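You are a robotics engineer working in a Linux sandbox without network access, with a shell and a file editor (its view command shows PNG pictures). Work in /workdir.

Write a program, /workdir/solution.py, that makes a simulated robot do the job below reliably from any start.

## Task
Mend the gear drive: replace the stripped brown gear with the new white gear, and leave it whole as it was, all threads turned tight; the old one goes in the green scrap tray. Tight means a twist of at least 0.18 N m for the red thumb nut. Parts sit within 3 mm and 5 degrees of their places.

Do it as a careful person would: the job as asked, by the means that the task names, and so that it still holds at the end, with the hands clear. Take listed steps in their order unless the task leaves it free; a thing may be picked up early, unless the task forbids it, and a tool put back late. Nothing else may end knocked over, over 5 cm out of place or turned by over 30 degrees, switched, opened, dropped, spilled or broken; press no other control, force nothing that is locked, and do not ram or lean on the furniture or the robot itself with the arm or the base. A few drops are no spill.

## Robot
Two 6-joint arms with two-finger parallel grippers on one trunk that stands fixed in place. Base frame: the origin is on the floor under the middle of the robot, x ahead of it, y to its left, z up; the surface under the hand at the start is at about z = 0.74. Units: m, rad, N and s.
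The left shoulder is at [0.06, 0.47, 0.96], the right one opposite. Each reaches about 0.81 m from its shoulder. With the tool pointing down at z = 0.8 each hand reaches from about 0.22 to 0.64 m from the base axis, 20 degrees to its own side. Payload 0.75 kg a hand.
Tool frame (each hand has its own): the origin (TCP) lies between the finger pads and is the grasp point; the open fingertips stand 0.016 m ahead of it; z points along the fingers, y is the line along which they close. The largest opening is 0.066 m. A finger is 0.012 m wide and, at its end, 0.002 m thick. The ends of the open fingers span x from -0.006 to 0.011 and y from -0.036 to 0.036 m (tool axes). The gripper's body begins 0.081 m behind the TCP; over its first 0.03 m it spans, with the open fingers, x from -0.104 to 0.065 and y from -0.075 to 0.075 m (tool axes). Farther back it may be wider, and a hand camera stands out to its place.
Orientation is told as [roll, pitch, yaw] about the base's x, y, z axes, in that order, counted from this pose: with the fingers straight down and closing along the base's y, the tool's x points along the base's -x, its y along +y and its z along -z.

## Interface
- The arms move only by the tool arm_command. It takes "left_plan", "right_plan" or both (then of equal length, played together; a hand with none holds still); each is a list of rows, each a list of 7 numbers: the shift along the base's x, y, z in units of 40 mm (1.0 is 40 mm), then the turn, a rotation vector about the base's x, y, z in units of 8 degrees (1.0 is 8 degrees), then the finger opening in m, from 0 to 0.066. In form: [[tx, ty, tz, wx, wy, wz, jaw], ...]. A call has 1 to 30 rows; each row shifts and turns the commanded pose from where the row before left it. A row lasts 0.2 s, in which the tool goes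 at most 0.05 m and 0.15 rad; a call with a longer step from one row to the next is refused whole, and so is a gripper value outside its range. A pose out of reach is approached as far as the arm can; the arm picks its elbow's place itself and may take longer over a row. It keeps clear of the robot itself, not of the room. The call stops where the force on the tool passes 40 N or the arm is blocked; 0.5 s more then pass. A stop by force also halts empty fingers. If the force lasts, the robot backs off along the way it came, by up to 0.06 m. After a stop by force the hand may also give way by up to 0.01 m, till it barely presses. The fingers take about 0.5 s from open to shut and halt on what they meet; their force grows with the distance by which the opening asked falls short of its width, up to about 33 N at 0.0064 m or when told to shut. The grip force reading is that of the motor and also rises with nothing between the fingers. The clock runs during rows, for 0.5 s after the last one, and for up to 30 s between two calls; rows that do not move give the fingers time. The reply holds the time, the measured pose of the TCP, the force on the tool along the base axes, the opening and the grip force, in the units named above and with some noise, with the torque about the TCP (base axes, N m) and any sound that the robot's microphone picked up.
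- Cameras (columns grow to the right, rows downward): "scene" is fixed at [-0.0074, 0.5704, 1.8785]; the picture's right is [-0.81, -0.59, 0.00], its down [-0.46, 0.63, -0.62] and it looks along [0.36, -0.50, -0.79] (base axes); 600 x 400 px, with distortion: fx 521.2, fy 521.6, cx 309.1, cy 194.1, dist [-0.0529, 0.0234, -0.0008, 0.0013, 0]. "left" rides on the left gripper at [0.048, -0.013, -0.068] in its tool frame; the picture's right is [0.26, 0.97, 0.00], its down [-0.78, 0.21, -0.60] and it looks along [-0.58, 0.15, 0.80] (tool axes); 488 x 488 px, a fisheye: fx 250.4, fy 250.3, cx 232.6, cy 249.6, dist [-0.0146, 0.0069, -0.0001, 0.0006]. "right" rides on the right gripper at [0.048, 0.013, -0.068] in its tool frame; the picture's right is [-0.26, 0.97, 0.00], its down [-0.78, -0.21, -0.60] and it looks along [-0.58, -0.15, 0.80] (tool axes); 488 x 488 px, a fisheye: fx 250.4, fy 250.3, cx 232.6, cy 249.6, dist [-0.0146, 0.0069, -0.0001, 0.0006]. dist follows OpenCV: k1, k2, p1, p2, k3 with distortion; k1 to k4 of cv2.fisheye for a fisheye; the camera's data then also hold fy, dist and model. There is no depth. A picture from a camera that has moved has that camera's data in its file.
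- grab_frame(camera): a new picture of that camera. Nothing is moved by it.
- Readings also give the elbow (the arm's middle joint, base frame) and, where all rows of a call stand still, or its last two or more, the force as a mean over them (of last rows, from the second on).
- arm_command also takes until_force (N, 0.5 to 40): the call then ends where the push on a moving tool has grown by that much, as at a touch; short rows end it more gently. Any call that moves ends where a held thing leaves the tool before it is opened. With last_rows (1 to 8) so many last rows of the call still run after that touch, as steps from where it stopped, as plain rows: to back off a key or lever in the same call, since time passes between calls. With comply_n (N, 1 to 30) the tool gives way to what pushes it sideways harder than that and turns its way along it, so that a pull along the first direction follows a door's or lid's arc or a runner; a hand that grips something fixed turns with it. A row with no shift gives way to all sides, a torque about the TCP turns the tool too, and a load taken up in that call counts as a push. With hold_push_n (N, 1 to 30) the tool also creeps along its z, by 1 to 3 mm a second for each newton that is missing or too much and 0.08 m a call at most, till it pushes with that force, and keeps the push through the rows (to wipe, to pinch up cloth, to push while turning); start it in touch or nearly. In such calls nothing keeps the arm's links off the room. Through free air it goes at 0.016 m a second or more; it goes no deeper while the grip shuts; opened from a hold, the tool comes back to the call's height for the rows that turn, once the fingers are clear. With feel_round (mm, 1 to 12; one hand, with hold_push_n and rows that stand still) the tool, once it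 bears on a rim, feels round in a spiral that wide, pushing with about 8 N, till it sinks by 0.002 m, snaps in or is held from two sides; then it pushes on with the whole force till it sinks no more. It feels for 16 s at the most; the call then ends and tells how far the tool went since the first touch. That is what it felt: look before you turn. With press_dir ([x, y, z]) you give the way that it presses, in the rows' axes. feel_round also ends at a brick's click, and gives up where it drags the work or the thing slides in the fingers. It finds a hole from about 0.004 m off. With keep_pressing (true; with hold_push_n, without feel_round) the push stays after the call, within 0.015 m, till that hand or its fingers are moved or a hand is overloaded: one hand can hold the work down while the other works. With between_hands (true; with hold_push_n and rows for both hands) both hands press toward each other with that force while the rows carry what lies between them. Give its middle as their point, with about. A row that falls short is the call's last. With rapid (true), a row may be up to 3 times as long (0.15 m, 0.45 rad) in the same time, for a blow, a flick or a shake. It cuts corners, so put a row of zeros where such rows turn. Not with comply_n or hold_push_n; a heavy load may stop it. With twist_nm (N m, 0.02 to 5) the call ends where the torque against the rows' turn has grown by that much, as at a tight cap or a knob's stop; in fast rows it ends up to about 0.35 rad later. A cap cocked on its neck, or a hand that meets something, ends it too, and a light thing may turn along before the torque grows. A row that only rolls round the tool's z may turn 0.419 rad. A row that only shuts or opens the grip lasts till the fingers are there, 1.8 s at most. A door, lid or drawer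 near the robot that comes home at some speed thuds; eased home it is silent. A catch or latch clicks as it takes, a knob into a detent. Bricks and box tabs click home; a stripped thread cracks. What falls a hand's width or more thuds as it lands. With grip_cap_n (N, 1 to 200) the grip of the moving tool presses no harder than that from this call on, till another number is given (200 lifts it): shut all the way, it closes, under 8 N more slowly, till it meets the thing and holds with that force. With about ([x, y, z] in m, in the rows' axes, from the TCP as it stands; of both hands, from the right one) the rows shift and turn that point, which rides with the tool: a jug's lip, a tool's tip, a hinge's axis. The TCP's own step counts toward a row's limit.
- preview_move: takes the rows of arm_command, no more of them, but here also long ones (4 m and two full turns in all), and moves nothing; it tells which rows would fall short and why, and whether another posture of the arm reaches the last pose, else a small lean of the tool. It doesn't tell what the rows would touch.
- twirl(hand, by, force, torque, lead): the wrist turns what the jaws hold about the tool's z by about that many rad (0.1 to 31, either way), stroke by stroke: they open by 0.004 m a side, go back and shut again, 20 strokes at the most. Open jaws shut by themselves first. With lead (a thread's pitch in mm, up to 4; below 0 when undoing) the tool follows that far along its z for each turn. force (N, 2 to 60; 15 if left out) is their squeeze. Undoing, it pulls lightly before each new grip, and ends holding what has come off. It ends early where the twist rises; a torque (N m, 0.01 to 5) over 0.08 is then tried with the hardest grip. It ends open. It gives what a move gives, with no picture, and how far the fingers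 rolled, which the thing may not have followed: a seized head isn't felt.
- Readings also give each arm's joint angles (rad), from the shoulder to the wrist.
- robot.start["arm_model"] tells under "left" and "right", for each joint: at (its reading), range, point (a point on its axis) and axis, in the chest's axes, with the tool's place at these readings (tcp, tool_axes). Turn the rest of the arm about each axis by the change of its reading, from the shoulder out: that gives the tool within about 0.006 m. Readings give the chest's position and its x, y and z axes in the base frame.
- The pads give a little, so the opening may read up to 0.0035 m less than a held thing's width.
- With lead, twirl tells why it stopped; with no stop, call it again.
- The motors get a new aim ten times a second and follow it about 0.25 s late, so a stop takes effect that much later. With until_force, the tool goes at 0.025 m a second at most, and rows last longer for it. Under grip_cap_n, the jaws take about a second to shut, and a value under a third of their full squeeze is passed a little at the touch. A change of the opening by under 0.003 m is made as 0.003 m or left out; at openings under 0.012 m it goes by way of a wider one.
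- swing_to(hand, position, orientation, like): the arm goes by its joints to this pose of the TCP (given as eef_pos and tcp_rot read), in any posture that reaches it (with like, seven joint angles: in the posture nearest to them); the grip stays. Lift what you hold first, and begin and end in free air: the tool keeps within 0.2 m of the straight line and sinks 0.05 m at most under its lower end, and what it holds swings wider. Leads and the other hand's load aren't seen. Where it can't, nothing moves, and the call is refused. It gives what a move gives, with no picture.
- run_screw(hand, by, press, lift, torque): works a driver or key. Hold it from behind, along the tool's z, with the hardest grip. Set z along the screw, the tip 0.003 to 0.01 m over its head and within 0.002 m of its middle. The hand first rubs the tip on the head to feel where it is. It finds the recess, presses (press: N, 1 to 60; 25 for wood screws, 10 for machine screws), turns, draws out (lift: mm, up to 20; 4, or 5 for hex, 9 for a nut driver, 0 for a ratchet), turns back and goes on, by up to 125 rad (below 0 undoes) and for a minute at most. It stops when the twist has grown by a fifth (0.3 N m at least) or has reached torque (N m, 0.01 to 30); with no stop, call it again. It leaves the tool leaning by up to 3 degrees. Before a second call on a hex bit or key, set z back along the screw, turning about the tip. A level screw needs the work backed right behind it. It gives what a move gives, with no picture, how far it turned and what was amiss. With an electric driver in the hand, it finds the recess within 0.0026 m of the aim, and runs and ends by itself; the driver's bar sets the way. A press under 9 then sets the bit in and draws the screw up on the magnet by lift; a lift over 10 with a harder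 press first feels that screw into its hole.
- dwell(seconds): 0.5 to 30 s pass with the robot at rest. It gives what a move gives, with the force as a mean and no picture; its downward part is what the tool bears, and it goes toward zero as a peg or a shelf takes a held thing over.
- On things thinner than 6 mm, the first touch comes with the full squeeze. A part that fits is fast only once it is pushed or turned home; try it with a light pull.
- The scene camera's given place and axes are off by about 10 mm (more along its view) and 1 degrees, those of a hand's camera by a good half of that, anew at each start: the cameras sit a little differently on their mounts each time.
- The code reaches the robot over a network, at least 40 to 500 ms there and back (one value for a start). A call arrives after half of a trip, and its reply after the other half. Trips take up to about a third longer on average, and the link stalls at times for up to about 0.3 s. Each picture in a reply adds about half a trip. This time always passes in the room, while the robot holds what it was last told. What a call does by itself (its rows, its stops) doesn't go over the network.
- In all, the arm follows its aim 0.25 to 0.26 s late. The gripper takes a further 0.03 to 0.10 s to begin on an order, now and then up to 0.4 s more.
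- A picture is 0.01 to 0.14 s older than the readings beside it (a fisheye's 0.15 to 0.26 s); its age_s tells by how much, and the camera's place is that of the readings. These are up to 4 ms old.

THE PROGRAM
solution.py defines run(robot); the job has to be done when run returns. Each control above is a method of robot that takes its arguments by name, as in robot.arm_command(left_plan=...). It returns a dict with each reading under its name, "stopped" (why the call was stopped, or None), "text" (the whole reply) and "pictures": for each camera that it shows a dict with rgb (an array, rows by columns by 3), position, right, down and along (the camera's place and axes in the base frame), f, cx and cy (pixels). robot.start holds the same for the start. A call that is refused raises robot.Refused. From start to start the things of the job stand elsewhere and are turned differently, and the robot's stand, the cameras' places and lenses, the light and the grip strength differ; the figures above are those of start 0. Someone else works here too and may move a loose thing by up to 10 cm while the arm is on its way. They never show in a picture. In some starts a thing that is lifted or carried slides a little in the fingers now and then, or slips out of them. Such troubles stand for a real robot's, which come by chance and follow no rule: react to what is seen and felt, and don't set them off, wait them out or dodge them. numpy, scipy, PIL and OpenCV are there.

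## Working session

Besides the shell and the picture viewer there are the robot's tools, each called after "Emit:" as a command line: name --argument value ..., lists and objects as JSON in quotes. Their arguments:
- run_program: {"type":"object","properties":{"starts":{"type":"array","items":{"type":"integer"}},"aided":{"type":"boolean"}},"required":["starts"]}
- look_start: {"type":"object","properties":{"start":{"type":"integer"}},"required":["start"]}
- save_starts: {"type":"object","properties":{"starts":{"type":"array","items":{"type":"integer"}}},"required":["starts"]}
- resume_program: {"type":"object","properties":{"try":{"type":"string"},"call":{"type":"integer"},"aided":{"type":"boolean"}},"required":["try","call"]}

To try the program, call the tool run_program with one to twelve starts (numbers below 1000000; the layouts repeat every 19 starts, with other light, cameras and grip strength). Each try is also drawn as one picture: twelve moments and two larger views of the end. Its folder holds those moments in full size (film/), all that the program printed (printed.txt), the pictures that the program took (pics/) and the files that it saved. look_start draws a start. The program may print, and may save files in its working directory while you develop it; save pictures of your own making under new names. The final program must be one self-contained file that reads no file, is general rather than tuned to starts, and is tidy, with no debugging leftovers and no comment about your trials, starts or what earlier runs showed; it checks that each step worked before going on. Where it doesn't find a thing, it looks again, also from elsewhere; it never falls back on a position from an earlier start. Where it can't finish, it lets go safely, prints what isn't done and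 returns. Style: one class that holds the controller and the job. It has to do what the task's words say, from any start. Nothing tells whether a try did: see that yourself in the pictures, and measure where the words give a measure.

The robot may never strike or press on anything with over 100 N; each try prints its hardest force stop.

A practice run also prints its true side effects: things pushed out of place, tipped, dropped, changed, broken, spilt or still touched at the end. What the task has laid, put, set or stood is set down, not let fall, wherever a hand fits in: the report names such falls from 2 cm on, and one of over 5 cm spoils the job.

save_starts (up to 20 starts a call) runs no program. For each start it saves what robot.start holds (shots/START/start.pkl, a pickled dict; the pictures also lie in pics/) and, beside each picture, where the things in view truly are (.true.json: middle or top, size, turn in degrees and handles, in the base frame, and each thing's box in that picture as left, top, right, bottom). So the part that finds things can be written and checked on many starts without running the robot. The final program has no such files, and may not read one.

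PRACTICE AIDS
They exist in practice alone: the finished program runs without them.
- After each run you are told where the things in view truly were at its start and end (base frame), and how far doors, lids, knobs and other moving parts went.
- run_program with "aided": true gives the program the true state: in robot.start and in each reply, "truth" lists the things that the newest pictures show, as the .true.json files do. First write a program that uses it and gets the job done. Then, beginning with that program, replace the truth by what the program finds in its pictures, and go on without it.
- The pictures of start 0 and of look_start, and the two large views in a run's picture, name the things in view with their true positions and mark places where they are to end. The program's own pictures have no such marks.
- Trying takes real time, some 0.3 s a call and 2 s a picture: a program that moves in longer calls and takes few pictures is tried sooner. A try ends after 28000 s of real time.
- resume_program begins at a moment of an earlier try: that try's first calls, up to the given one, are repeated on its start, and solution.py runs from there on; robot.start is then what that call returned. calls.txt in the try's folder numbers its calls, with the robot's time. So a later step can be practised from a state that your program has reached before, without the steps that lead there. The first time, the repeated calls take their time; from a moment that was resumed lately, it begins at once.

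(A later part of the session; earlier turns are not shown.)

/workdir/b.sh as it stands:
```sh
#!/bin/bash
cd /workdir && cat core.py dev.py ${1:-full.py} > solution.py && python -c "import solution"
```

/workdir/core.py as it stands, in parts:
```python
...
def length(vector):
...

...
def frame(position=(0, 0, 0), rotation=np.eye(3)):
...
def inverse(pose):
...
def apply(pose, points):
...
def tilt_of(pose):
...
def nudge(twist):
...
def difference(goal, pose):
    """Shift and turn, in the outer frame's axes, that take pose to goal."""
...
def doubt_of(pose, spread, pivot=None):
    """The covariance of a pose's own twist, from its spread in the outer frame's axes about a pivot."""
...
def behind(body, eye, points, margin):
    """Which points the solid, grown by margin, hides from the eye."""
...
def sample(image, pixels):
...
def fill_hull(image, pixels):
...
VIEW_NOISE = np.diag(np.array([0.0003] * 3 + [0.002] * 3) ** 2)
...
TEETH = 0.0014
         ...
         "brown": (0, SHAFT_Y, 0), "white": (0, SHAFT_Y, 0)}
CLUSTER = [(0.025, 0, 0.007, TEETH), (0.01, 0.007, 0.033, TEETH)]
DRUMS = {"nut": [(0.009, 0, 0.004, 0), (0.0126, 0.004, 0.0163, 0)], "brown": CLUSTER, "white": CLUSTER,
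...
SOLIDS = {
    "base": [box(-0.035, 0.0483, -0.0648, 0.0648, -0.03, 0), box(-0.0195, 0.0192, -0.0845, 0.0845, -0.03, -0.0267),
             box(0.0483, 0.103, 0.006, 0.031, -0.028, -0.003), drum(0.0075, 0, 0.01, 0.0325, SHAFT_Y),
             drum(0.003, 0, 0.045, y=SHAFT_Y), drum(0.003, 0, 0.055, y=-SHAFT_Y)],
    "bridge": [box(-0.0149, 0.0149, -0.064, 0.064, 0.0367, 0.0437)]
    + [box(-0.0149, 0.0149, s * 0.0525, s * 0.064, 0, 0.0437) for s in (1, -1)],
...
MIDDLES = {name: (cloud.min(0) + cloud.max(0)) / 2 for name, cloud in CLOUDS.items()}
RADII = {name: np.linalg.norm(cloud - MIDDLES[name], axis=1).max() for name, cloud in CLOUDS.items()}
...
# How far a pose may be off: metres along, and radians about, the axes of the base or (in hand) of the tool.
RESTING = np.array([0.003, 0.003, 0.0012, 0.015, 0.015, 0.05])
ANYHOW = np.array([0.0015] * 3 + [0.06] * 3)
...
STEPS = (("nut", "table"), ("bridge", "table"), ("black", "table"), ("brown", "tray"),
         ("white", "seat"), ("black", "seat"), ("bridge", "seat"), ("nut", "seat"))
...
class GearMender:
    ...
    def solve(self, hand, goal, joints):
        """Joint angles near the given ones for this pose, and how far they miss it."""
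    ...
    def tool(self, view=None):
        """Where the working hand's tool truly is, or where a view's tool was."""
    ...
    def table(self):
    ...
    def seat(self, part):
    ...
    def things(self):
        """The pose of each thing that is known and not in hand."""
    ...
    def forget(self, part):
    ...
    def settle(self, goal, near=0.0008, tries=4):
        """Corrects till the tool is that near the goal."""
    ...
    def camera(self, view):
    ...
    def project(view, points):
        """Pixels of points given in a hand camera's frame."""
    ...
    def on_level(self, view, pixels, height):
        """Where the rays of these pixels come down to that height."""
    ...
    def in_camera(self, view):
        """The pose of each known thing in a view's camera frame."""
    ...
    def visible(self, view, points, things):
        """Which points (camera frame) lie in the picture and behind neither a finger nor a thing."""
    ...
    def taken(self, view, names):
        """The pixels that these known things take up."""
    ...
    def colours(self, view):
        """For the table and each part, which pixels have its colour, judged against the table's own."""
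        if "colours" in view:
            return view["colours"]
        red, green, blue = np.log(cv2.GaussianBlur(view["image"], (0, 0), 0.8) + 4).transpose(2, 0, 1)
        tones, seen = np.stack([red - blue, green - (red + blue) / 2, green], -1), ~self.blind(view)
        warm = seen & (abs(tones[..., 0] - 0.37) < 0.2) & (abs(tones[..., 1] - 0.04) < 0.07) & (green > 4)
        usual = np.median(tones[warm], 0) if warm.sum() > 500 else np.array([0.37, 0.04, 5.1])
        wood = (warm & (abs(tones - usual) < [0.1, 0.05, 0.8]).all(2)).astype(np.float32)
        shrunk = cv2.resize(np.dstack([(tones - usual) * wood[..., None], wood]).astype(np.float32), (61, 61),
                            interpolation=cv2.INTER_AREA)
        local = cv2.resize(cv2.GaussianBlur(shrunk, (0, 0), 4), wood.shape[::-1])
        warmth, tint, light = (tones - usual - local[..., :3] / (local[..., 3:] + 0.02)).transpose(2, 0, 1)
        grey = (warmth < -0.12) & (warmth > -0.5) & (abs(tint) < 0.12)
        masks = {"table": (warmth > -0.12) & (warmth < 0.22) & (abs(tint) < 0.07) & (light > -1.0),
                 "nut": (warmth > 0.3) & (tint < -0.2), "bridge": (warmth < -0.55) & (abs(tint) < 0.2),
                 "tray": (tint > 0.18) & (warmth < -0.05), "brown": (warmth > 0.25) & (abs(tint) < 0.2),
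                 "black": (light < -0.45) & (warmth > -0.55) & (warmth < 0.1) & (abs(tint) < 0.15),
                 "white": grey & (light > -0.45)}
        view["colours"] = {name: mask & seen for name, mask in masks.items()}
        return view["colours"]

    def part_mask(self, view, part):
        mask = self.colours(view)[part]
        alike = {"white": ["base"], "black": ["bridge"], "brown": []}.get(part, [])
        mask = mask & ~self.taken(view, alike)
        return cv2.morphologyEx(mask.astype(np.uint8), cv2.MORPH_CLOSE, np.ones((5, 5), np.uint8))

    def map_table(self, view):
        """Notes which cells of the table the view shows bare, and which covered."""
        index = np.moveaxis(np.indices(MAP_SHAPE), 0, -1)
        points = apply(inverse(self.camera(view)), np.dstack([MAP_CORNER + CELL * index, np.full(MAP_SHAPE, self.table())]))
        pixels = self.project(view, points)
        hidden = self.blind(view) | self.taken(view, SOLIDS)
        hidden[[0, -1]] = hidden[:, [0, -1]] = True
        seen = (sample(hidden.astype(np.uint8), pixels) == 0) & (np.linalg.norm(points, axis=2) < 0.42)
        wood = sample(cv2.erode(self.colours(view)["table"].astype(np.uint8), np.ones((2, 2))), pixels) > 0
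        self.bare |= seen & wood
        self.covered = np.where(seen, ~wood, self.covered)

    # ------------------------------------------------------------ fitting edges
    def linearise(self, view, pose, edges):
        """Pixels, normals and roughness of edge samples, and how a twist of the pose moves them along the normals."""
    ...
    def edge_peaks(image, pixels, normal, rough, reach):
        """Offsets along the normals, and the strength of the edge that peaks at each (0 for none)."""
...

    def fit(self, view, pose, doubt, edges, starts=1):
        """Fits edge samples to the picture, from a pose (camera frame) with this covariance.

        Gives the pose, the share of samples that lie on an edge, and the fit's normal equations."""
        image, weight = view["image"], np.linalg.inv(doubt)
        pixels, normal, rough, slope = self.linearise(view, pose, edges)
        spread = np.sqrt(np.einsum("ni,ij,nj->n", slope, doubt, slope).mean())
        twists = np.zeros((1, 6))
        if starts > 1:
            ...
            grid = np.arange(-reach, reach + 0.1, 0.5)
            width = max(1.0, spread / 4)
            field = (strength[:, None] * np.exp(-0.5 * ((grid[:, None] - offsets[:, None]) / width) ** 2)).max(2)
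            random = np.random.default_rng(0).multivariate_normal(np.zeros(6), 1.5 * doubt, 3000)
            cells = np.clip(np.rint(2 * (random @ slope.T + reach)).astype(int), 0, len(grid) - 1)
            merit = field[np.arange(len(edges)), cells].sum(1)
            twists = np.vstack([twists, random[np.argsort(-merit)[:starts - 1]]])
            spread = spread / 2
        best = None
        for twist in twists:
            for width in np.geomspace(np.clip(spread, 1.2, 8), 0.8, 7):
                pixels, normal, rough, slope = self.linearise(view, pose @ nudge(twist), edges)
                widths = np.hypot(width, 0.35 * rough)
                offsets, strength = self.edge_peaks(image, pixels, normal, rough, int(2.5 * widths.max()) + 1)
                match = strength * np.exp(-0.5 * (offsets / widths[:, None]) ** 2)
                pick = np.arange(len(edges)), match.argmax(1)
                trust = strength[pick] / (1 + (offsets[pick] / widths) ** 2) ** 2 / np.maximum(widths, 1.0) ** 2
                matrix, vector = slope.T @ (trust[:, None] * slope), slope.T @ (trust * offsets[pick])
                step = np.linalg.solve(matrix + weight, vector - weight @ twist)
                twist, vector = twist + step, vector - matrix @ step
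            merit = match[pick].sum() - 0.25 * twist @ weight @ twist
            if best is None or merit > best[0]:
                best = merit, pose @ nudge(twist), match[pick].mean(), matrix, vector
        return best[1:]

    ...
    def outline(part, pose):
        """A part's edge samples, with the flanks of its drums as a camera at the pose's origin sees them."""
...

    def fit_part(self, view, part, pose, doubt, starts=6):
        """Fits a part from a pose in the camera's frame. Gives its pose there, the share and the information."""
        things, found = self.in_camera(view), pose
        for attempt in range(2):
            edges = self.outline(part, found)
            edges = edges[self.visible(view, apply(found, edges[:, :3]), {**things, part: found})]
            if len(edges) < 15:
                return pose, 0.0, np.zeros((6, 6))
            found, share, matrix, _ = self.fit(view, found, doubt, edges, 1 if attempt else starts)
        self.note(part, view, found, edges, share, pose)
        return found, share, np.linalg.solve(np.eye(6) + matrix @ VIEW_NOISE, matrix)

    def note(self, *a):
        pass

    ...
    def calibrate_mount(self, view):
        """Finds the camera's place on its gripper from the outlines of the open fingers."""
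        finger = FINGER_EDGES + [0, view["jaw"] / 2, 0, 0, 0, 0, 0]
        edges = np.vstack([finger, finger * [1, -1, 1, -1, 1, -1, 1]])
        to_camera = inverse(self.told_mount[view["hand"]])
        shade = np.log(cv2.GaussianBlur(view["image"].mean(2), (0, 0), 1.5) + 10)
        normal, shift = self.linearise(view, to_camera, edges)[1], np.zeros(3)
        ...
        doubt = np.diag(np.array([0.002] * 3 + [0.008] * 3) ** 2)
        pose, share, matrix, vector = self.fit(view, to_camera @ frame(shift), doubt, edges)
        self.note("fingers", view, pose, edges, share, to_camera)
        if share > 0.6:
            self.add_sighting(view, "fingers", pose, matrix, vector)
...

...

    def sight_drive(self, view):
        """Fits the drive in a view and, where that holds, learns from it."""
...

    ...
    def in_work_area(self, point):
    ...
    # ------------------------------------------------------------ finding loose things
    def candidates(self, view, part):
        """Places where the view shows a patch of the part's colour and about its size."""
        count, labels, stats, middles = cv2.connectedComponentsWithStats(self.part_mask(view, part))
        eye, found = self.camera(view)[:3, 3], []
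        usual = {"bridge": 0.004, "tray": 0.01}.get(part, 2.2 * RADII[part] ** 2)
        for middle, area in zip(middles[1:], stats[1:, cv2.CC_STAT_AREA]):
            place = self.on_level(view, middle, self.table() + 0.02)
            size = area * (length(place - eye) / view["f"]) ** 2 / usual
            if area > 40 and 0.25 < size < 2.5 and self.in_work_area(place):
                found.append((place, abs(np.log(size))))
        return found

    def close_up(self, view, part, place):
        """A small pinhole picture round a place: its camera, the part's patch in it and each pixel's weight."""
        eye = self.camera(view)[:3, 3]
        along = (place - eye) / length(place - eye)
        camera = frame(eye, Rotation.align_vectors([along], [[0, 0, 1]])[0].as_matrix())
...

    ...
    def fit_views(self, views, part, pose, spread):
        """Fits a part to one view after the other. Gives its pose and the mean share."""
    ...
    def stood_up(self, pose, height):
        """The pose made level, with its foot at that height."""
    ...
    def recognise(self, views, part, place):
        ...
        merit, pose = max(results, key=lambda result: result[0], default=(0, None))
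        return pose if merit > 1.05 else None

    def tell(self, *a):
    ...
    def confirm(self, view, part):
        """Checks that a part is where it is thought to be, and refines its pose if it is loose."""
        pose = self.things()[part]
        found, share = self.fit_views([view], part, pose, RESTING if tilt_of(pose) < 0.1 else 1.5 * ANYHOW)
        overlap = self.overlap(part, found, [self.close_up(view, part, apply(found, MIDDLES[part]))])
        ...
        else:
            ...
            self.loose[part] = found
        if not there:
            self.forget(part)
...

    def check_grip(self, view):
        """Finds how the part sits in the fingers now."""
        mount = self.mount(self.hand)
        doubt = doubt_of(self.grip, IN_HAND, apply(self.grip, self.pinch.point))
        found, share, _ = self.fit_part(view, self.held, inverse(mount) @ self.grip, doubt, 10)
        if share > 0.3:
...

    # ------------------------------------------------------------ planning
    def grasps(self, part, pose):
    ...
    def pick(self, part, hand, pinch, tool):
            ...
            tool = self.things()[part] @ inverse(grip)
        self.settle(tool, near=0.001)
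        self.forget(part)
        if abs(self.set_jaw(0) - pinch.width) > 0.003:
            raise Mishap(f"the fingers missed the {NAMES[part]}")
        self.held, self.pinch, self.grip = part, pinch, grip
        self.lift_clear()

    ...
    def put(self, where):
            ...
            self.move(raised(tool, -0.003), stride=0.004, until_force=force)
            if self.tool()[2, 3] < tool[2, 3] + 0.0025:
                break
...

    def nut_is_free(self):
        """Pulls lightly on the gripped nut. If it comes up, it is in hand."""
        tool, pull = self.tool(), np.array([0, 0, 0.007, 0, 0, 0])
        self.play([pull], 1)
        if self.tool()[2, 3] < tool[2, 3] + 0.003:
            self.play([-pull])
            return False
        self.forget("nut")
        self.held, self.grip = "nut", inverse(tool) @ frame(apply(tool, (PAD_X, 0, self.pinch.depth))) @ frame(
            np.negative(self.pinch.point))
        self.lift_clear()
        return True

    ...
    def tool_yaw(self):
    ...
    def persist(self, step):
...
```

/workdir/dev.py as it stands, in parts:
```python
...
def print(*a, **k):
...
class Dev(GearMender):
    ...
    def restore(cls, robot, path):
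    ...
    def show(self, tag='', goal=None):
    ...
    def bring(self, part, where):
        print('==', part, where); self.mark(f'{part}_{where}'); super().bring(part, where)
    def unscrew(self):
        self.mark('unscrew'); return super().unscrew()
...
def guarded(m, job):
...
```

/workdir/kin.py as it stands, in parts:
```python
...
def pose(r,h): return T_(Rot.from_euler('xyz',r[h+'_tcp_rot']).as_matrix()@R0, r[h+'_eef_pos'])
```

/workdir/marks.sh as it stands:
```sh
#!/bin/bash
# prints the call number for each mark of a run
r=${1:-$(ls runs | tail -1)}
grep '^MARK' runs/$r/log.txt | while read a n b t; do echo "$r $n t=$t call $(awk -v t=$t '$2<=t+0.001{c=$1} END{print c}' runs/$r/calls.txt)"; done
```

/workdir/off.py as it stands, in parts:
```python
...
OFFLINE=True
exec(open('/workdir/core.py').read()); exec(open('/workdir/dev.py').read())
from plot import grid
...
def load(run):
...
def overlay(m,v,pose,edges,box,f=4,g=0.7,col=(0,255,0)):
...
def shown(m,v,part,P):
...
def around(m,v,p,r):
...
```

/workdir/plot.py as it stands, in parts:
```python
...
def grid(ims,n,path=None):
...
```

View /workdir/v/a.png

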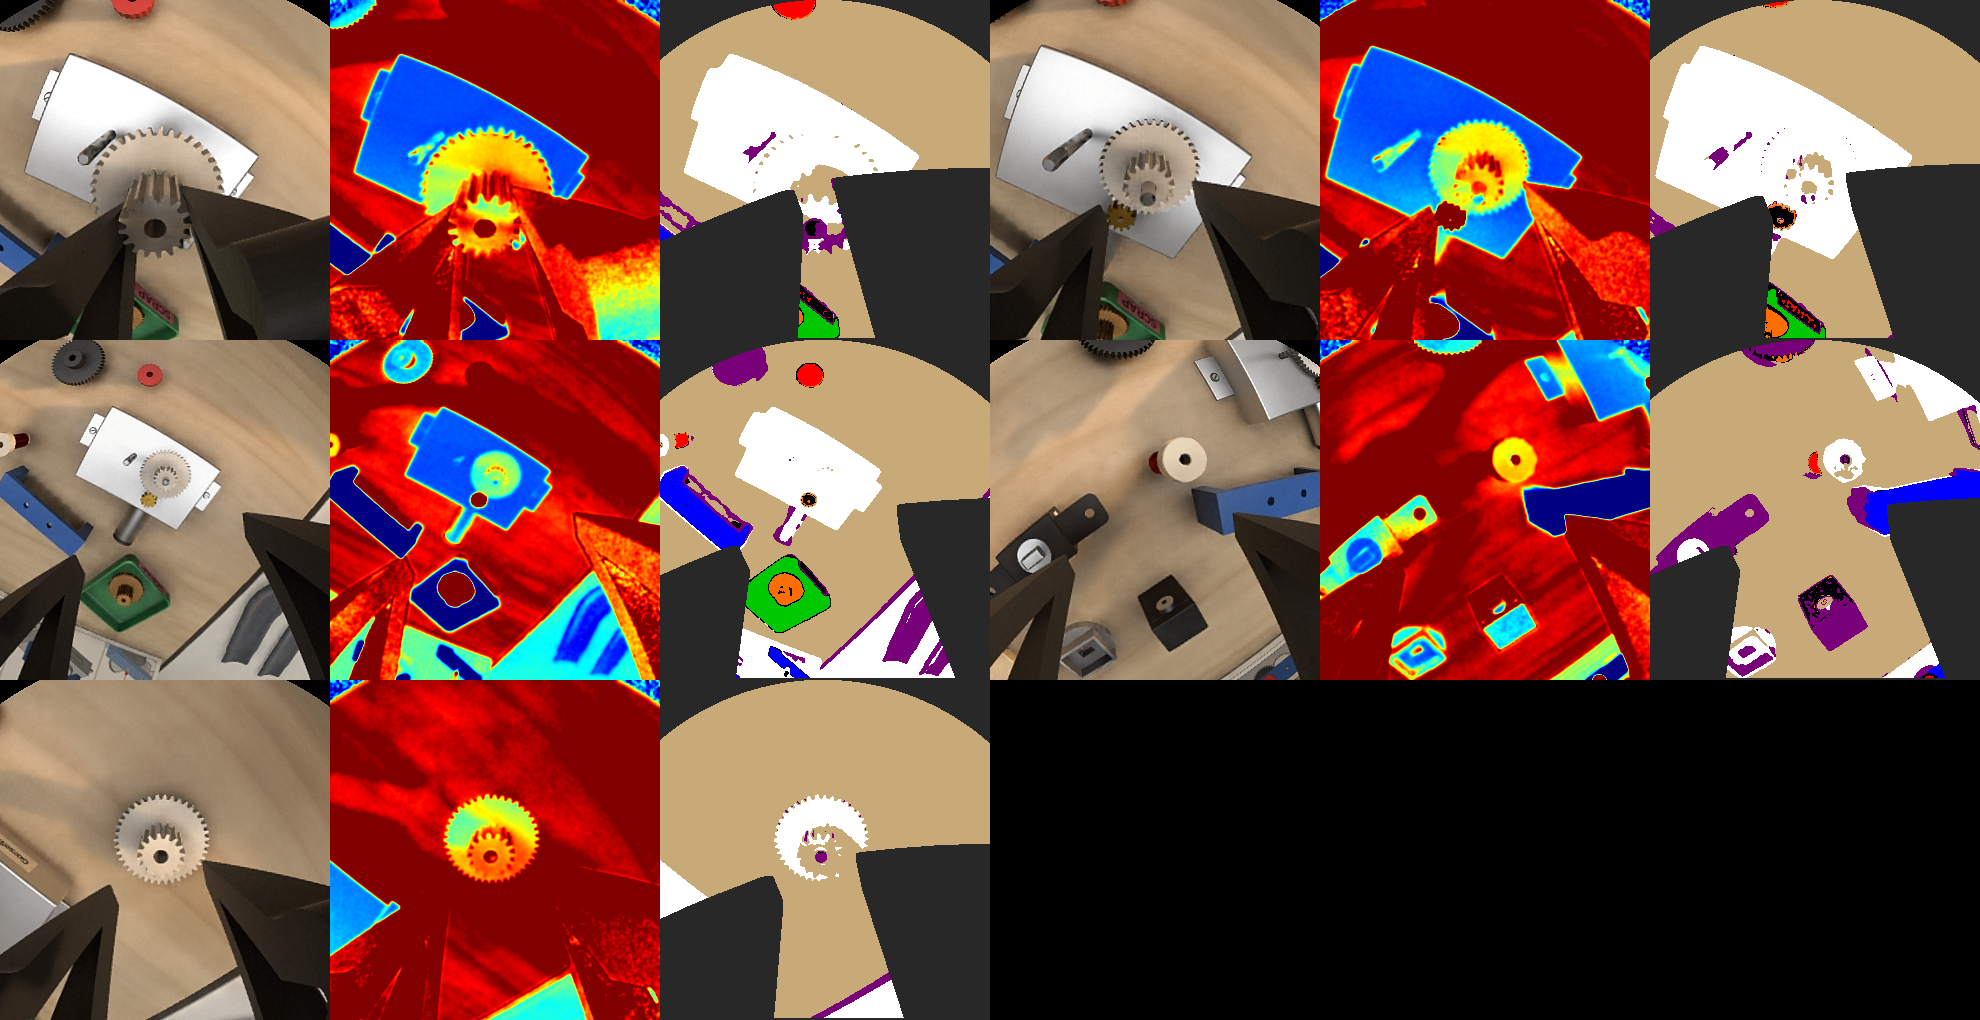

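```bash
cd /workdir && python - <<'E'
s=open('core.py').read()
def rep(a,b,n=1):
    global s
    assert s.count(a)>=1,a
    s=s.replace(a,b) if n==0 else s.replace(a,b,n)
def between(a,b,new):
    global s
    i=s.index(a); j=s.index(b,i); s=s[:i]+new+s[j:]
between('RESTING = ','\nSTEPS','''RESTING = np.array([0.003, 0.003, 0.0002, 0.003, 0.003, 0.05])
ON_SHAFT = np.array([0.0002, 0.0002, 0.003, 0.003, 0.003, 0.005])
ANYHOW = np.array([0.0015] * 3 + [0.06] * 3)
IN_HAND = np.array([0.0003, 0.0003, 0.003, 0.005, 0.06, 0.005])
''')
rep('''        view["colours"] = {name: mask & seen for name, mask in masks.items()}
''','''        view["colours"], view["warmth"] = {name: mask & seen for name, mask in masks.items()}, warmth
''')
between('    def part_mask','    def map_table','''    def part_mask(self, view, part):
        """The pixels that may show a part. The white gear is told from the steel base by its warmer tone."""
        mask, kernel = self.colours(view)[part], np.ones((3, 3))
        if part == "black":
            mask = mask & ~self.taken(view, ["bridge"])
        if part == "white":
            steel = mask & self.taken(view, ["base"])
            if steel.any():
                mask = mask & ~(steel & (view["warmth"] < np.percentile(view["warmth"][steel], 25) + 0.09))
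        mask = cv2.morphologyEx(mask.astype(np.uint8), cv2.MORPH_OPEN, kernel, iterations=1 + (part == "white"))
        mask = cv2.morphologyEx(mask, cv2.MORPH_CLOSE, kernel, iterations=2)
        if part == "white":
            for contour in cv2.findContours(mask, cv2.RETR_EXTERNAL, cv2.CHAIN_APPROX_SIMPLE)[0]:
                if len(contour) > 2 and cv2.contourArea(contour) < 0.05 * mask.size:
                    fill_hull(mask, contour[:, 0])
        return mask

''')
between('    def candidates','    def close_up','''    def candidates(self, view, part):
        """Places on the table where the view shows a patch of the part's colour and about its size."""
        count, labels, stats, middles = cv2.connectedComponentsWithStats(self.part_mask(view, part))
        eye, found = self.camera(view)[:3, 3], []
        usual = {"bridge": 0.004, "tray": 0.01}.get(part, 2.2 * RADII[part] ** 2)
        ground = self.colours(view)["table"] | self.taken(view, SOLIDS)
        for label in range(1, count):
            place, area = self.on_level(view, middles[label], self.table() + 0.02), stats[label, cv2.CC_STAT_AREA]
            size = area * (length(place - eye) / view["f"]) ** 2 / usual
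            if area > 40 and 0.25 < size < 2.5 and self.in_work_area(place):
                near = ndimage.distance_transform_edt(labels != label)
                if np.mean(ground[(near > 3) & (near < 9)]) > 0.4:
                    found.append((place, abs(np.log(size))))
        return found

''')
rep("return pose if merit > 1.05 else None","return pose if merit > 1.2 else None")
between('''        found, share = self.fit_views([view], part, pose, RESTING if''','''        if not there:''','''        spread = ON_SHAFT if part in self.seated else RESTING if tilt_of(pose) < 0.03 else ANYHOW
        found, share = self.fit_views([view], part, pose, spread)
        overlap = self.overlap(part, found, [self.close_up(view, part, apply(found, MIDDLES[part]))])
        self.tell(part, found, overlap, share, None)
        there = share + overlap > 1.0
        if part in self.seated:
            there &= length(found[:3, 3] - pose[:3, 3]) < 0.003
        else:
            self.loose[part] = found
''')
between('''        doubt = doubt_of(self.grip, IN_HAND''','''        found, share, _ =''','''        doubt = doubt_of(self.grip, IN_HAND, apply(self.grip, self.pinch.point))
''')
rep('''        self.settle(tool, near=0.001)
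        self.forget(part)
''','''        self.settle(tool, near=0.001)
        grip = inverse(self.tool()) @ self.things()[part]
        grip[1, 3] -= apply(grip, pinch.point)[1]
        self.forget(part)
''')
rep("if self.tool()[2, 3] < tool[2, 3] + 0.0025:","if self.tool()[2, 3] < tool[2, 3] + (0.0015 if force < 15 else 0.005):")
open('core.py','w').write(s)
E
cat > t11.py <<'E'
from off import *
V=load('014_start4')
for i,part in ((22,'bridge'),(25,'black'),(28,'brown'),(31,'white'),(32,'white'),(36,'white'),(37,'white'),(50,'white'),(30,'brown'),(29,'tray')):
    m,v=V[i]
    if part in m.loose: m.loose[part]=m.stood_up(m.loose[part],m.table()+0.004*(part=='brown'))
    try: m.confirm(v,part)
    except Mishap as e: print(e)
for i in (20,23,26,29,33,35,39,49):
    m,v=V[i]; m.check_grip(v); print('  grip',(apply(m.grip,m.pinch.point)*1e3).round(1))
for i in range(51,len(V)):
    m,v=V[i]; print(i,[(c[0].round(3).tolist(),round(float(c[1]),2)) for c in m.candidates(v,'white')])
E
python t11.py
```

```text
    fit 42 v22 bridge n=123 share=0.85 [-0.2 -0.3  0.7 -0.1  0.1 -0. ]
   = bridge mid [ 0.4213 -0.092   0.7897] tilt 0 iou 0.93 share 0.85  T [0.424, -0.09, 0.791] -90.0 0
    fit 46 v25 black n=115 share=0.64 [-1.1 -0.6  2.2 -0.   0.  -0. ]
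   = black mid [ 0.4205 -0.111   0.7867] tilt 0 iou 0.95 share 0.64  T [0.424, -0.109, 0.787] -90.0 0
    fit 50 v28 brown n=111 share=0.63 [ 0.2  0.2  1.1 -0.  -0.  -0. ]
   = brown mid [ 0.4216 -0.0728  0.7846] tilt 0 iou 0.93 share 0.63  T [0.424, -0.071, 0.786] -90.0 0
    fit 55 v31 white n=129 share=0.68 [ 0.5  1.7 -0.6  0.   0.  -0.1]
   = white mid [ 0.2911 -0.0845  0.7526] tilt 0 iou 0.95 share 0.68  T [0.293, -0.083, 0.756] -46.0 0
    fit 56 v32 white n=114 share=0.64 [ 0.3  0.1  0.   0.  -0.  -0. ]
   = white mid [ 0.2913 -0.0838  0.7533] tilt 0 iou 0.95 share 0.64  T [0.293, -0.083, 0.756] -46.0 0
    fit 60 v36 white n=127 share=0.72 [-0.1  1.  -0.7 -0.1  0.   0. ]
   = white mid [ 0.3257 -0.005   0.7525] tilt 0 iou 0.80 share 0.72  T [0.328, -0.003, 0.756] -40.0 0
    fit 61 v37 white n=135 share=0.67 [-0.1  0.5 -0.6 -0.1 -0.  -0. ]
   = white mid [ 0.3259 -0.0052  0.7526] tilt 0 iou 0.83 share 0.67  T [0.328, -0.003, 0.756] -40.0 0
    fit 74 v50 white n=128 share=0.63 [-0.9 -0.6  4.5 -0.1  0.  -0. ]
   = white mid [ 0.4204 -0.0739  0.7877] tilt 0 iou 0.95 share 0.63  T [0.424, -0.071, 0.786] -56.0 0
the white gear is not where it was expected
    fit 54 v30 brown n=133 share=0.61 [-0.6 -1.9 -0.7  0.  -0.  -0. ]
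   = brown mid [ 0.5891 -0.0321  0.7565] tilt 0 iou 0.94 share 0.61  T [0.591, -0.031, 0.76] -120.0 0
    fit 52 v29 tray n=62 share=0.54 [ 0.4  0.  -0.1  0.2 -0.   0.1]
   = tray mid [ 0.6004 -0.0271  0.7486] tilt 0 iou 0.78 share 0.54  T [0.603, -0.028, 0.752] -112.0 0
    fit 40 v20 nut n=57 share=0.65 [-0.3 -0.1  1.2 -0.4  0.9 -0. ]
  grip [ 3.4 -0.1  8.8]
    fit 44 v23 bridge n=111 share=0.76 [ 0.1 -0.3  2.8 -0.1  0.1 -0.3]
  grip [ 3.8 -0.2  1.2]
    fit 48 v26 black n=91 share=0.45 [-0.4 -0.9  0.7 -0.7  0.6  0. ]
  grip [ 3.9 -0.3  9.3]
    fit 53 v29 brown n=102 share=0.50 [ 0.2 -0.1  0.6 -0.5  0.1  0. ]
  grip [ 3.  -0.3  9.6]
    fit 57 v33 white n=88 share=0.63 [-0.7 -1.2  1.8 -3.8  1.1  0. ]
  grip [ 3.6 -0.3  8.3]
    fit 59 v35 white n=92 share=0.59 [-0.2 -1.5 -0.2 -2.4  0.4 -0. ]
  grip [6.1 0.5 4.4]
    fit 63 v39 white n=88 share=0.62 [-0.7 -1.3  1.8 -3.8  1.1  0. ]
  grip [ 3.4 -0.3  8.2]
    fit 73 v49 white n=89 share=0.61 [-0.5 -0.1  0.4 -3.   0.8 -0. ]
  grip [ 4.3 -0.5  9.7]
51 [([0.479, -0.268, 0.757], 1.21), ([0.425, -0.071, 0.757], 0.11)]
52 [([0.469, -0.234, 0.757], 1.08), ([0.554, -0.374, 0.757], 0.67)]
53 [([0.557, -0.372, 0.757], 1.0)]
54 [([0.492, -0.263, 0.757], 1.24), ([0.429, -0.068, 0.757], 0.03), ([0.721, -0.327, 0.757], 0.49), ([0.5, -0.073, 0.757], 1.29)]
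55 [([0.467, -0.236, 0.757], 0.88), ([0.562, -0.37, 0.757], 1.0)]
56 [([0.551, -0.375, 0.757], 0.54)]
57 []
58 []
59 []
60 []
61 [([0.419, -0.069, 0.757], 0.06)]
62 []
63 []
64 [([0.454, -0.254, 0.757], 0.87)]
65 [([0.712, -0.073, 0.757], 0.03)]
66 [([0.434, -0.092, 0.757], 0.04)]
67 []
68 []
69 [([0.418, -0.089, 0.757], 0.16)]
70 [([0.492, -0.238, 0.757], 1.17), ([0.708, -0.279, 0.757], 0.1)]
71 [([0.462, -0.248, 0.757], 0.95)]
72 [([0.472, -0.256, 0.757], 0.86)]
73 [([0.774, -0.373, 0.757], 0.87)]
74 []
75 [([0.709, -0.363, 0.757], 0.64)]
76 []
77 [([0.463, -0.24, 0.757], 1.03), ([0.561, -0.382, 0.757], 0.07), ([0.697, -0.615, 0.757], 0.45)]
78 [([0.434, -0.056, 0.757], 1.18)]
79 [([0.556, -0.371, 0.757], 1.2), ([0.486, -0.249, 0.757], 0.98)]
80 [([0.562, -0.389, 0.757], 0.12)]
81 [([0.552, -0.382, 0.757], 0.58), ([0.712, -0.365, 0.757], 0.18), ([0.723, -0.301, 0.757], 0.14)]
```

```bash
cd /workdir && cat > t12.py <<'E'
from off import *
V=load('014_start4'); ims=[]
for i,part in ((50,'white'),(28,'brown'),(25,'black')):
    m,v=V[i]; P=inverse(m.camera(v))@m.seat(part)
    ims.append(overlay(m,v,P,shown(m,v,part,P),around(m,v,apply(P,MIDDLES[part]),65),f=5,g=0.9 if part=='white' else 0.55))
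grid(ims,3,'v/a.png')
E
python t12.py
```

```text
(no output)
```

View /workdir/v/a.png

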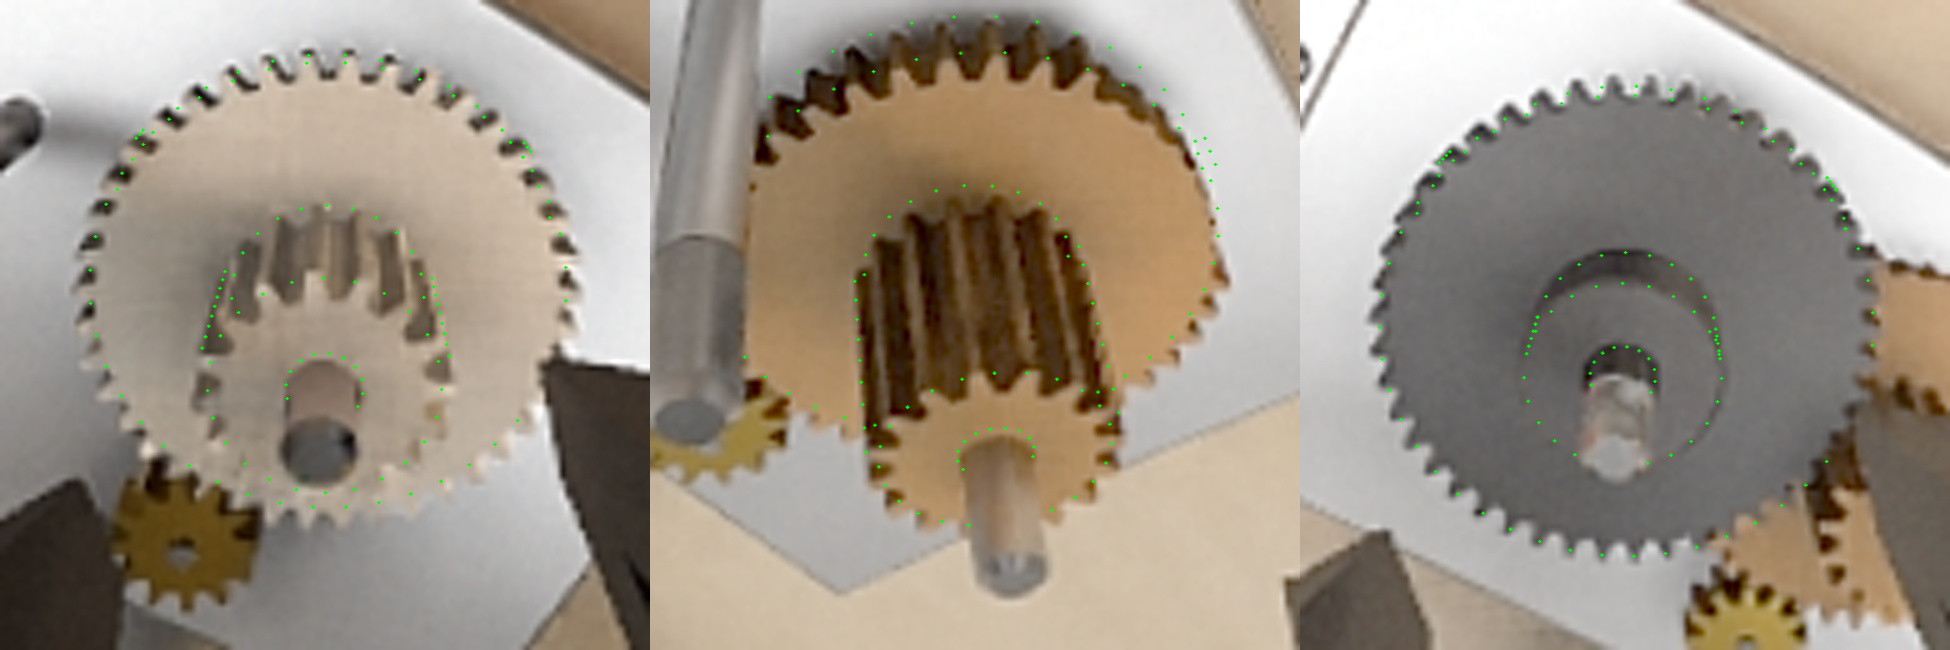

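```bash
cd /workdir && cat > t13.py <<'E'
from off import *
def amp(m,v,part,r,z,N,P):
    a=np.arange(720)*2*np.pi/720; pts=np.c_[r*np.cos(a),r*np.sin(a),np.full(720,z)]
    th={k:x for k,x in m.in_camera(v).items() if k!=part}
    q=apply(P,pts); ok=m.visible(v,q,th)
    if N==40:
        to=inverse(P); ok&=~behind(SOLIDS[part][1],to[:3,3],pts,0.001)
    g=sample(np.log(v['image'].mean(2)+10).astype(np.float32),m.project(v,q)[None])[0]
    g=g-ndimage.uniform_filter1d(g,720//N,mode='wrap')
    return abs((g*np.exp(1j*N*a))[ok].sum())/720, ok.mean()
for run,ix in (('014_start4',[(50,'white'),(28,'brown'),(25,'brown'),(25,'black'),(51,'white'),(24,'brown')]),('009_start4',[(i,p) for i in range(6,13) for p in ('brown','black')]),('010_start4',[(i,'brown') for i in (0,1,2)])):
    V=load(run)
    for i,part in ix:
        if i>=len(V): continue
        m,v=V[i]
        if 'bridge' in m.seated: continue
        P=inverse(m.camera(v))@m.seat(part); out=[]
        for r,N,z0 in ((0.025,40,0.008),(0.01,16,0.033)) if part!='black' else ((0.0275,44,0.022),):
            zs=z0+np.arange(-5,5.1,.25)*1e-3; A=[amp(m,v,part,r,z,N,P) for z in zs]; a=np.array([x[0] for x in A])
            out.append(f'N{N} z={zs[a.argmax()]*1e3:.1f} amp {a.max():.3f} contrast {a.max()/(a.min()+1e-9):.1f} vis {A[20][1]:.2f}')
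        print(run,i,part,out,'dist %.3f'%length(P[:3,3]))
E
python t13.py
```

```text
014_start4 50 white ['N40 z=11.2 amp 0.122 contrast 5.3 vis 0.93', 'N16 z=35.2 amp 0.084 contrast 10.1 vis 1.00'] dist 0.139
014_start4 28 brown ['N40 z=10.5 amp 0.100 contrast 20.5 vis 0.64', 'N16 z=34.0 amp 0.165 contrast 30.0 vis 0.91'] dist 0.133
014_start4 25 brown ['N40 z=10.5 amp 0.036 contrast 15.8 vis 0.34', 'N16 z=32.5 amp 0.083 contrast 3.1 vis 0.34'] dist 0.170
014_start4 25 black ['N44 z=17.0 amp 0.077 contrast 3.5 vis 0.95'] dist 0.162
014_start4 51 white ['N40 z=4.2 amp 0.027 contrast 11.8 vis 1.00', 'N16 z=36.3 amp 0.057 contrast 102.9 vis 1.00'] dist 0.268
014_start4 24 brown ['N40 z=3.0 amp 0.000 contrast 0.0 vis 0.00', 'N16 z=28.0 amp 0.000 contrast 0.0 vis 0.00'] dist 0.202
009_start4 6 brown ['N40 z=4.2 amp 0.004 contrast 4.7 vis 0.38', 'N16 z=33.8 amp 0.005 contrast 18.5 vis 0.34'] dist 0.295
009_start4 6 black ['N44 z=22.0 amp 0.004 contrast 13.8 vis 0.19'] dist 0.268
009_start4 7 brown ['N40 z=9.2 amp 0.068 contrast 5.1 vis 0.53', 'N16 z=34.5 amp 0.137 contrast 9.4 vis 0.91'] dist 0.138
009_start4 7 black ['N44 z=22.8 amp 0.067 contrast 6.0 vis 0.96'] dist 0.141
009_start4 8 brown ['N40 z=8.8 amp 0.015 contrast 5.7 vis 0.38', 'N16 z=34.0 amp 0.165 contrast 24.5 vis 0.91'] dist 0.150
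009_start4 8 black ['N44 z=21.5 amp 0.164 contrast 46.9 vis 0.96'] dist 0.132
009_start4 9 brown ['N40 z=10.5 amp 0.033 contrast 17.2 vis 0.35', 'N16 z=34.2 amp 0.101 contrast 5.9 vis 0.74'] dist 0.168
009_start4 9 black ['N44 z=21.5 amp 0.054 contrast 5.3 vis 1.00'] dist 0.160
009_start4 10 brown ['N40 z=4.5 amp 0.062 contrast 1.9 vis 0.75', 'N16 z=32.5 amp 0.123 contrast 1.8 vis 1.00'] dist 0.156
009_start4 10 black ['N44 z=20.2 amp 0.105 contrast 6.4 vis 0.95'] dist 0.163
010_start4 0 brown ['N40 z=7.2 amp 0.034 contrast 3.1 vis 0.40', 'N16 z=33.8 amp 0.127 contrast 17.2 vis 0.91'] dist 0.170
010_start4 1 brown ['N40 z=9.0 amp 0.012 contrast 11.5 vis 0.10', 'N16 z=34.2 amp 0.137 contrast 52.4 vis 0.91'] dist 0.136
010_start4 2 brown ['N40 z=9.2 amp 0.010 contrast 20.0 vis 0.10', 'N16 z=31.8 amp 0.086 contrast 26.3 vis 0.86'] dist 0.149
```

```bash
cd /workdir && cat > ed.py <<'E'
"""tiny editing helpers: from ed import *; rep(..); between(..); save()"""
class _S: s=open('/workdir/core.py').read()
def rep(a,b,n=1):
    assert _S.s.count(a)>=1,a
    assert n==0 or _S.s.count(a)==n,(a,_S.s.count(a))
    _S.s=_S.s.replace(a,b)
def between(a,b,new):
    assert _S.s.count(a)==1,(a,_S.s.count(a))
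    i=_S.s.index(a); j=_S.s.index(b,i); _S.s=_S.s[:i]+new+_S.s[j:]
def save(): open('/workdir/core.py','w').write(_S.s)
E
python - <<'E'
from ed import *
rep("CLUSTER = [(0.025, 0, 0.007, TEETH), (0.01, 0.007, 0.033, TEETH)]","CLUSTER = [(0.008, 0, 0.002, 0), (0.025, 0.002, 0.0092, TEETH), (0.01, 0.0092, 0.0336, TEETH)]")
between("    def fit(self, view, pose, doubt, edges, starts=1):","        best = None\n",'''    def likely_twists(self, view, pose, doubt, edges, count):
        """The few of many random twists of a pose that bring most edge samples near edges of the picture."""
        pixels, normal, rough, slope = self.linearise(view, pose, edges)
        spread = np.sqrt(np.einsum("ni,ij,nj->n", slope, doubt, slope).mean())
        reach = min(40, int(3 * spread) + 3)
        offsets, strength = self.edge_peaks(view["image"], pixels, normal, rough, reach)
        grid = np.arange(-reach, reach + 0.1, 0.5)
        nearness = np.exp(-0.5 * ((grid[:, None] - offsets[:, None]) / max(1.0, spread / 4)) ** 2)
        field = (strength[:, None] * nearness).max(2)
        random = np.random.default_rng(0).multivariate_normal(np.zeros(6), 1.5 * doubt, 3000)
        cells = np.clip(np.rint(2 * (random @ slope.T + reach)).astype(int), 0, len(grid) - 1)
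        merit = field[np.arange(len(edges)), cells].sum(1)
        return [np.zeros(6), *random[np.argsort(-merit)[:count - 1]]], spread / 2

    def fit(self, view, pose, doubt, edges, twists, spread):
        """Fits edge samples to the picture, near a pose (camera frame) with this covariance, from each twist.

        Gives the best twist, the share of samples that lie on an edge, and the fit's normal equations."""
        image, weight = view["image"], np.linalg.inv(doubt)
''')
rep("best = merit, pose @ nudge(twist), match[pick].mean(), matrix, vector","best = merit, twist, match[pick].mean(), matrix, vector")
between("    def fit_part(self","    def note(",'''    def fit_shown(self, view, pose, doubt, edges_at, starts):
        """Fits the edge samples that show at a pose, then those that show where that leads.

        Gives the pose, the share and the normal equations, or None where too little shows."""
        twist = np.zeros(6)
        for first in (True, False):
            edges = edges_at(pose @ nudge(twist))
            if len(edges) < 15:
                return None
            begin = self.likely_twists(view, pose, doubt, edges, starts) if first else ([twist], 1.5)
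            twist, *quality = self.fit(view, pose, doubt, edges, *begin)
        self.note(self.what, view, pose @ nudge(twist), edges, quality[0], pose)
        return pose @ nudge(twist), *quality

    def fit_part(self, view, part, pose, doubt, starts=6):
        """Fits a part from a pose in the camera's frame. Gives its pose there, the share and the information."""
        things, self.what = self.in_camera(view), part

        def edges_at(place):
            edges = self.outline(part, place)
            return edges[self.visible(view, apply(place, edges[:, :3]), {**things, part: place})]

        found, share, matrix, _ = self.fit_shown(view, pose, doubt, edges_at, starts) or (pose, 0, np.zeros((6, 6)), 0)
        return found, share, np.linalg.solve(np.eye(6) + matrix @ VIEW_NOISE, matrix)

''')
between("        pose, share, matrix, vector = self.fit(view, to_camera @ frame(shift), doubt, edges)","        if share > 0.6:",'''        self.what = "fingers"
        pose, share, matrix, vector = self.fit_shown(view, to_camera @ frame(shift), doubt, lambda _: edges, 1)
''')
between("        things, found = self.in_camera(view), pose\n        for attempt in range(2):\n            shift","    def sight_drive",'''        things, self.what = self.in_camera(view), "drive"

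        def edges_at(place):
            shift = place @ inverse(things["base"])
            shown = self.visible(view, apply(place, edges[:, :3]), {
                name: other if name == self.held else shift @ other for name, other in things.items()})
            return edges[shown & (shown.sum() >= 40)]

        return self.fit_shown(view, pose, doubt, edges_at, starts) or (pose, 0.0, None, None)

''')
save()
E
python t11.py | head -38
```

```text
    fit 42 v22 bridge n=123 share=0.85 [-0.2 -0.3  0.7 -0.1  0.  -0. ]
   = bridge mid [ 0.4213 -0.0919  0.7896] tilt 0 iou 0.93 share 0.85  T [0.424, -0.09, 0.791] -90.0 0
    fit 46 v25 black n=115 share=0.59 [-0.7 -0.2  0.3 -0.   0.   0. ]
   = black mid [ 0.4208 -0.1107  0.7848] tilt 0 iou 0.96 share 0.59  T [0.424, -0.109, 0.787] -90.0 0
    fit 50 v28 brown n=111 share=0.66 [ 0.1  0.1  0.6 -0.   0.  -0. ]
   = brown mid [ 0.4215 -0.073   0.7844] tilt 0 iou 0.93 share 0.66  T [0.424, -0.071, 0.786] -90.0 0
    fit 55 v31 white n=129 share=0.61 [ 0.4  1.9 -0.1 -0.   0.  -0. ]
   = white mid [ 0.2911 -0.0848  0.7534] tilt 0 iou 0.95 share 0.61  T [0.293, -0.083, 0.756] -46.0 0
    fit 56 v32 white n=113 share=0.64 [ 0.5  0.3 -0.1 -0.   0.   0. ]
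   = white mid [ 0.291  -0.084   0.7534] tilt 0 iou 0.96 share 0.64  T [0.293, -0.083, 0.756] -46.0 0
    fit 60 v36 white n=127 share=0.63 [-0.2  1.4 -0.2 -0.   0.1 -0. ]
   = white mid [ 0.3257 -0.0054  0.7533] tilt 0 iou 0.77 share 0.63  T [0.328, -0.003, 0.756] -40.0 0
    fit 61 v37 white n=135 share=0.61 [-0.2  1.4 -0.2  0.1  0.  -0. ]
   = white mid [ 0.3258 -0.006   0.7533] tilt 0 iou 0.81 share 0.61  T [0.328, -0.003, 0.756] -40.0 0
    fit 74 v50 white n=127 share=0.61 [-0.5 -0.4  2.5 -0.   0.  -0. ]
   = white mid [ 0.4208 -0.0736  0.786 ] tilt 0 iou 0.95 share 0.61  T [0.424, -0.071, 0.786] -56.0 0
    fit 54 v30 brown n=133 share=0.63 [-1.4 -3.5 -0.  -0.  -0.1  0. ]
   = brown mid [ 0.5875 -0.0331  0.7575] tilt 0 iou 0.93 share 0.63  T [0.591, -0.031, 0.76] -120.0 0
    fit 52 v29 tray n=62 share=0.54 [ 0.5  0.  -0.1  0.1 -0.   0.1]
   = tray mid [ 0.6004 -0.0271  0.7486] tilt 0 iou 0.78 share 0.54  T [0.603, -0.028, 0.752] -112.0 0
    fit 40 v20 nut n=57 share=0.66 [-0.2 -0.   1.2 -0.3  0.6 -0. ]
  grip [ 3.4 -0.   8.8]
    fit 44 v23 bridge n=111 share=0.75 [ 0.1 -0.2  2.9 -0.1  0.1 -0.2]
  grip [ 3.6 -0.1  1.1]
    fit 48 v26 black n=91 share=0.44 [-0.4 -0.7  0.6 -0.7  0.7  0. ]
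  grip [ 3.8 -0.2  9.4]
    fit 53 v29 brown n=98 share=0.58 [ 0.2 -0.2  0.  -0.8  0.2  0. ]
  grip [ 3.4 -0.3 10.1]
    fit 57 v33 white n=90 share=0.65 [-0.6 -0.9  0.7 -2.7  0.8 -0. ]
  grip [ 3.5 -0.3  9.3]
    fit 59 v35 white n=93 share=0.55 [-0.2 -0.6 -0.8 -1.   0.3 -0. ]
  grip [6.4 0.3 4.9]
    fit 63 v39 white n=89 share=0.62 [-0.5 -1.   0.9 -2.9  0.8 -0. ]
  grip [ 3.4 -0.2  9.1]
    fit 73 v49 white n=88 share=0.57 [-0.4 -0.2 -1.3 -1.9  0.5 -0. ]
  grip [ 3.9 -0.4 11.4]
51 [([0.479, -0.268, 0.757], 1.15), ([0.425, -0.071, 0.757], 0.17)]
52 [([0.469, -0.234, 0.757], 1.02), ([0.554, -0.374, 0.757], 0.61)]
```

```bash
cd /workdir && python - <<'E'
from ed import *
rep("there &= length(found[:3, 3] - pose[:3, 3]) < 0.003","there &= length(found[:3, 3] - pose[:3, 3]) < 0.004")
between('''        """Finds how the part sits in the fingers now."""''','''    # ------------------------------------------------------------ planning''','''        """Finds how the part sits in the fingers, if it has slid or swung there."""
        mount, point = self.mount(self.hand), self.pinch.point
        doubt = doubt_of(self.grip, IN_HAND, apply(self.grip, point))
        found, share, _ = self.fit_part(view, self.held, inverse(mount) @ self.grip, doubt, 10)
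        found = mount @ found
        slid, swung = length(apply(found, point) - apply(self.grip, point)), length(difference(found, self.grip)[3:])
        if share > 0.3 and (slid > 0.002 or swung > 0.06):
            self.grip = found

''')
save()
d=open('dev.py').read()
d=d.replace("    def unscrew(self):","""    def nut_is_free(self):
        self.show('before pull'); r = super().nut_is_free(); self.show(f'after pull {r}'); return r
    def play(self, steps, rest=0, **o):
        r = super().play(steps, rest, **o)
        if len(steps) == 1 and not o: self.show('  play ' + str((steps[0] * K).round(1)))
        return r
    def roll(self, *a, **o):
        r = super().roll(*a, **o)
        if self.jaw[self.hand] == 0: self.show(f'rolled yaw {self.tool_yaw():.2f}')
        return r
    def unscrew(self):""")
open('dev.py','w').write(d)
E
cat > res.py <<'E'
def run(robot):
    m = Dev.restore(robot, '/workdir/runs/RUN/mark_MARK.pkl')
    def job():
        for part, where in STEPS[FROM:]:
            m.bring(part, where)
        print('twist', m.persist(m.screw_down))
    guarded(m, job)
E
cat > r.sh <<'E'
#!/bin/bash
# r.sh run mark firststep
cd /workdir; sed -e "s/RUN/$1/; s/MARK/$2/; s/FROM/$3/" res.py > res_.py; ./b.sh res_.py; ./marks.sh $1 | grep " $2 "
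E
chmod +x r.sh; ./r.sh 014_start4 white_seat 4
```

```text
014_start4 white_seat t=276.2 call 164
```

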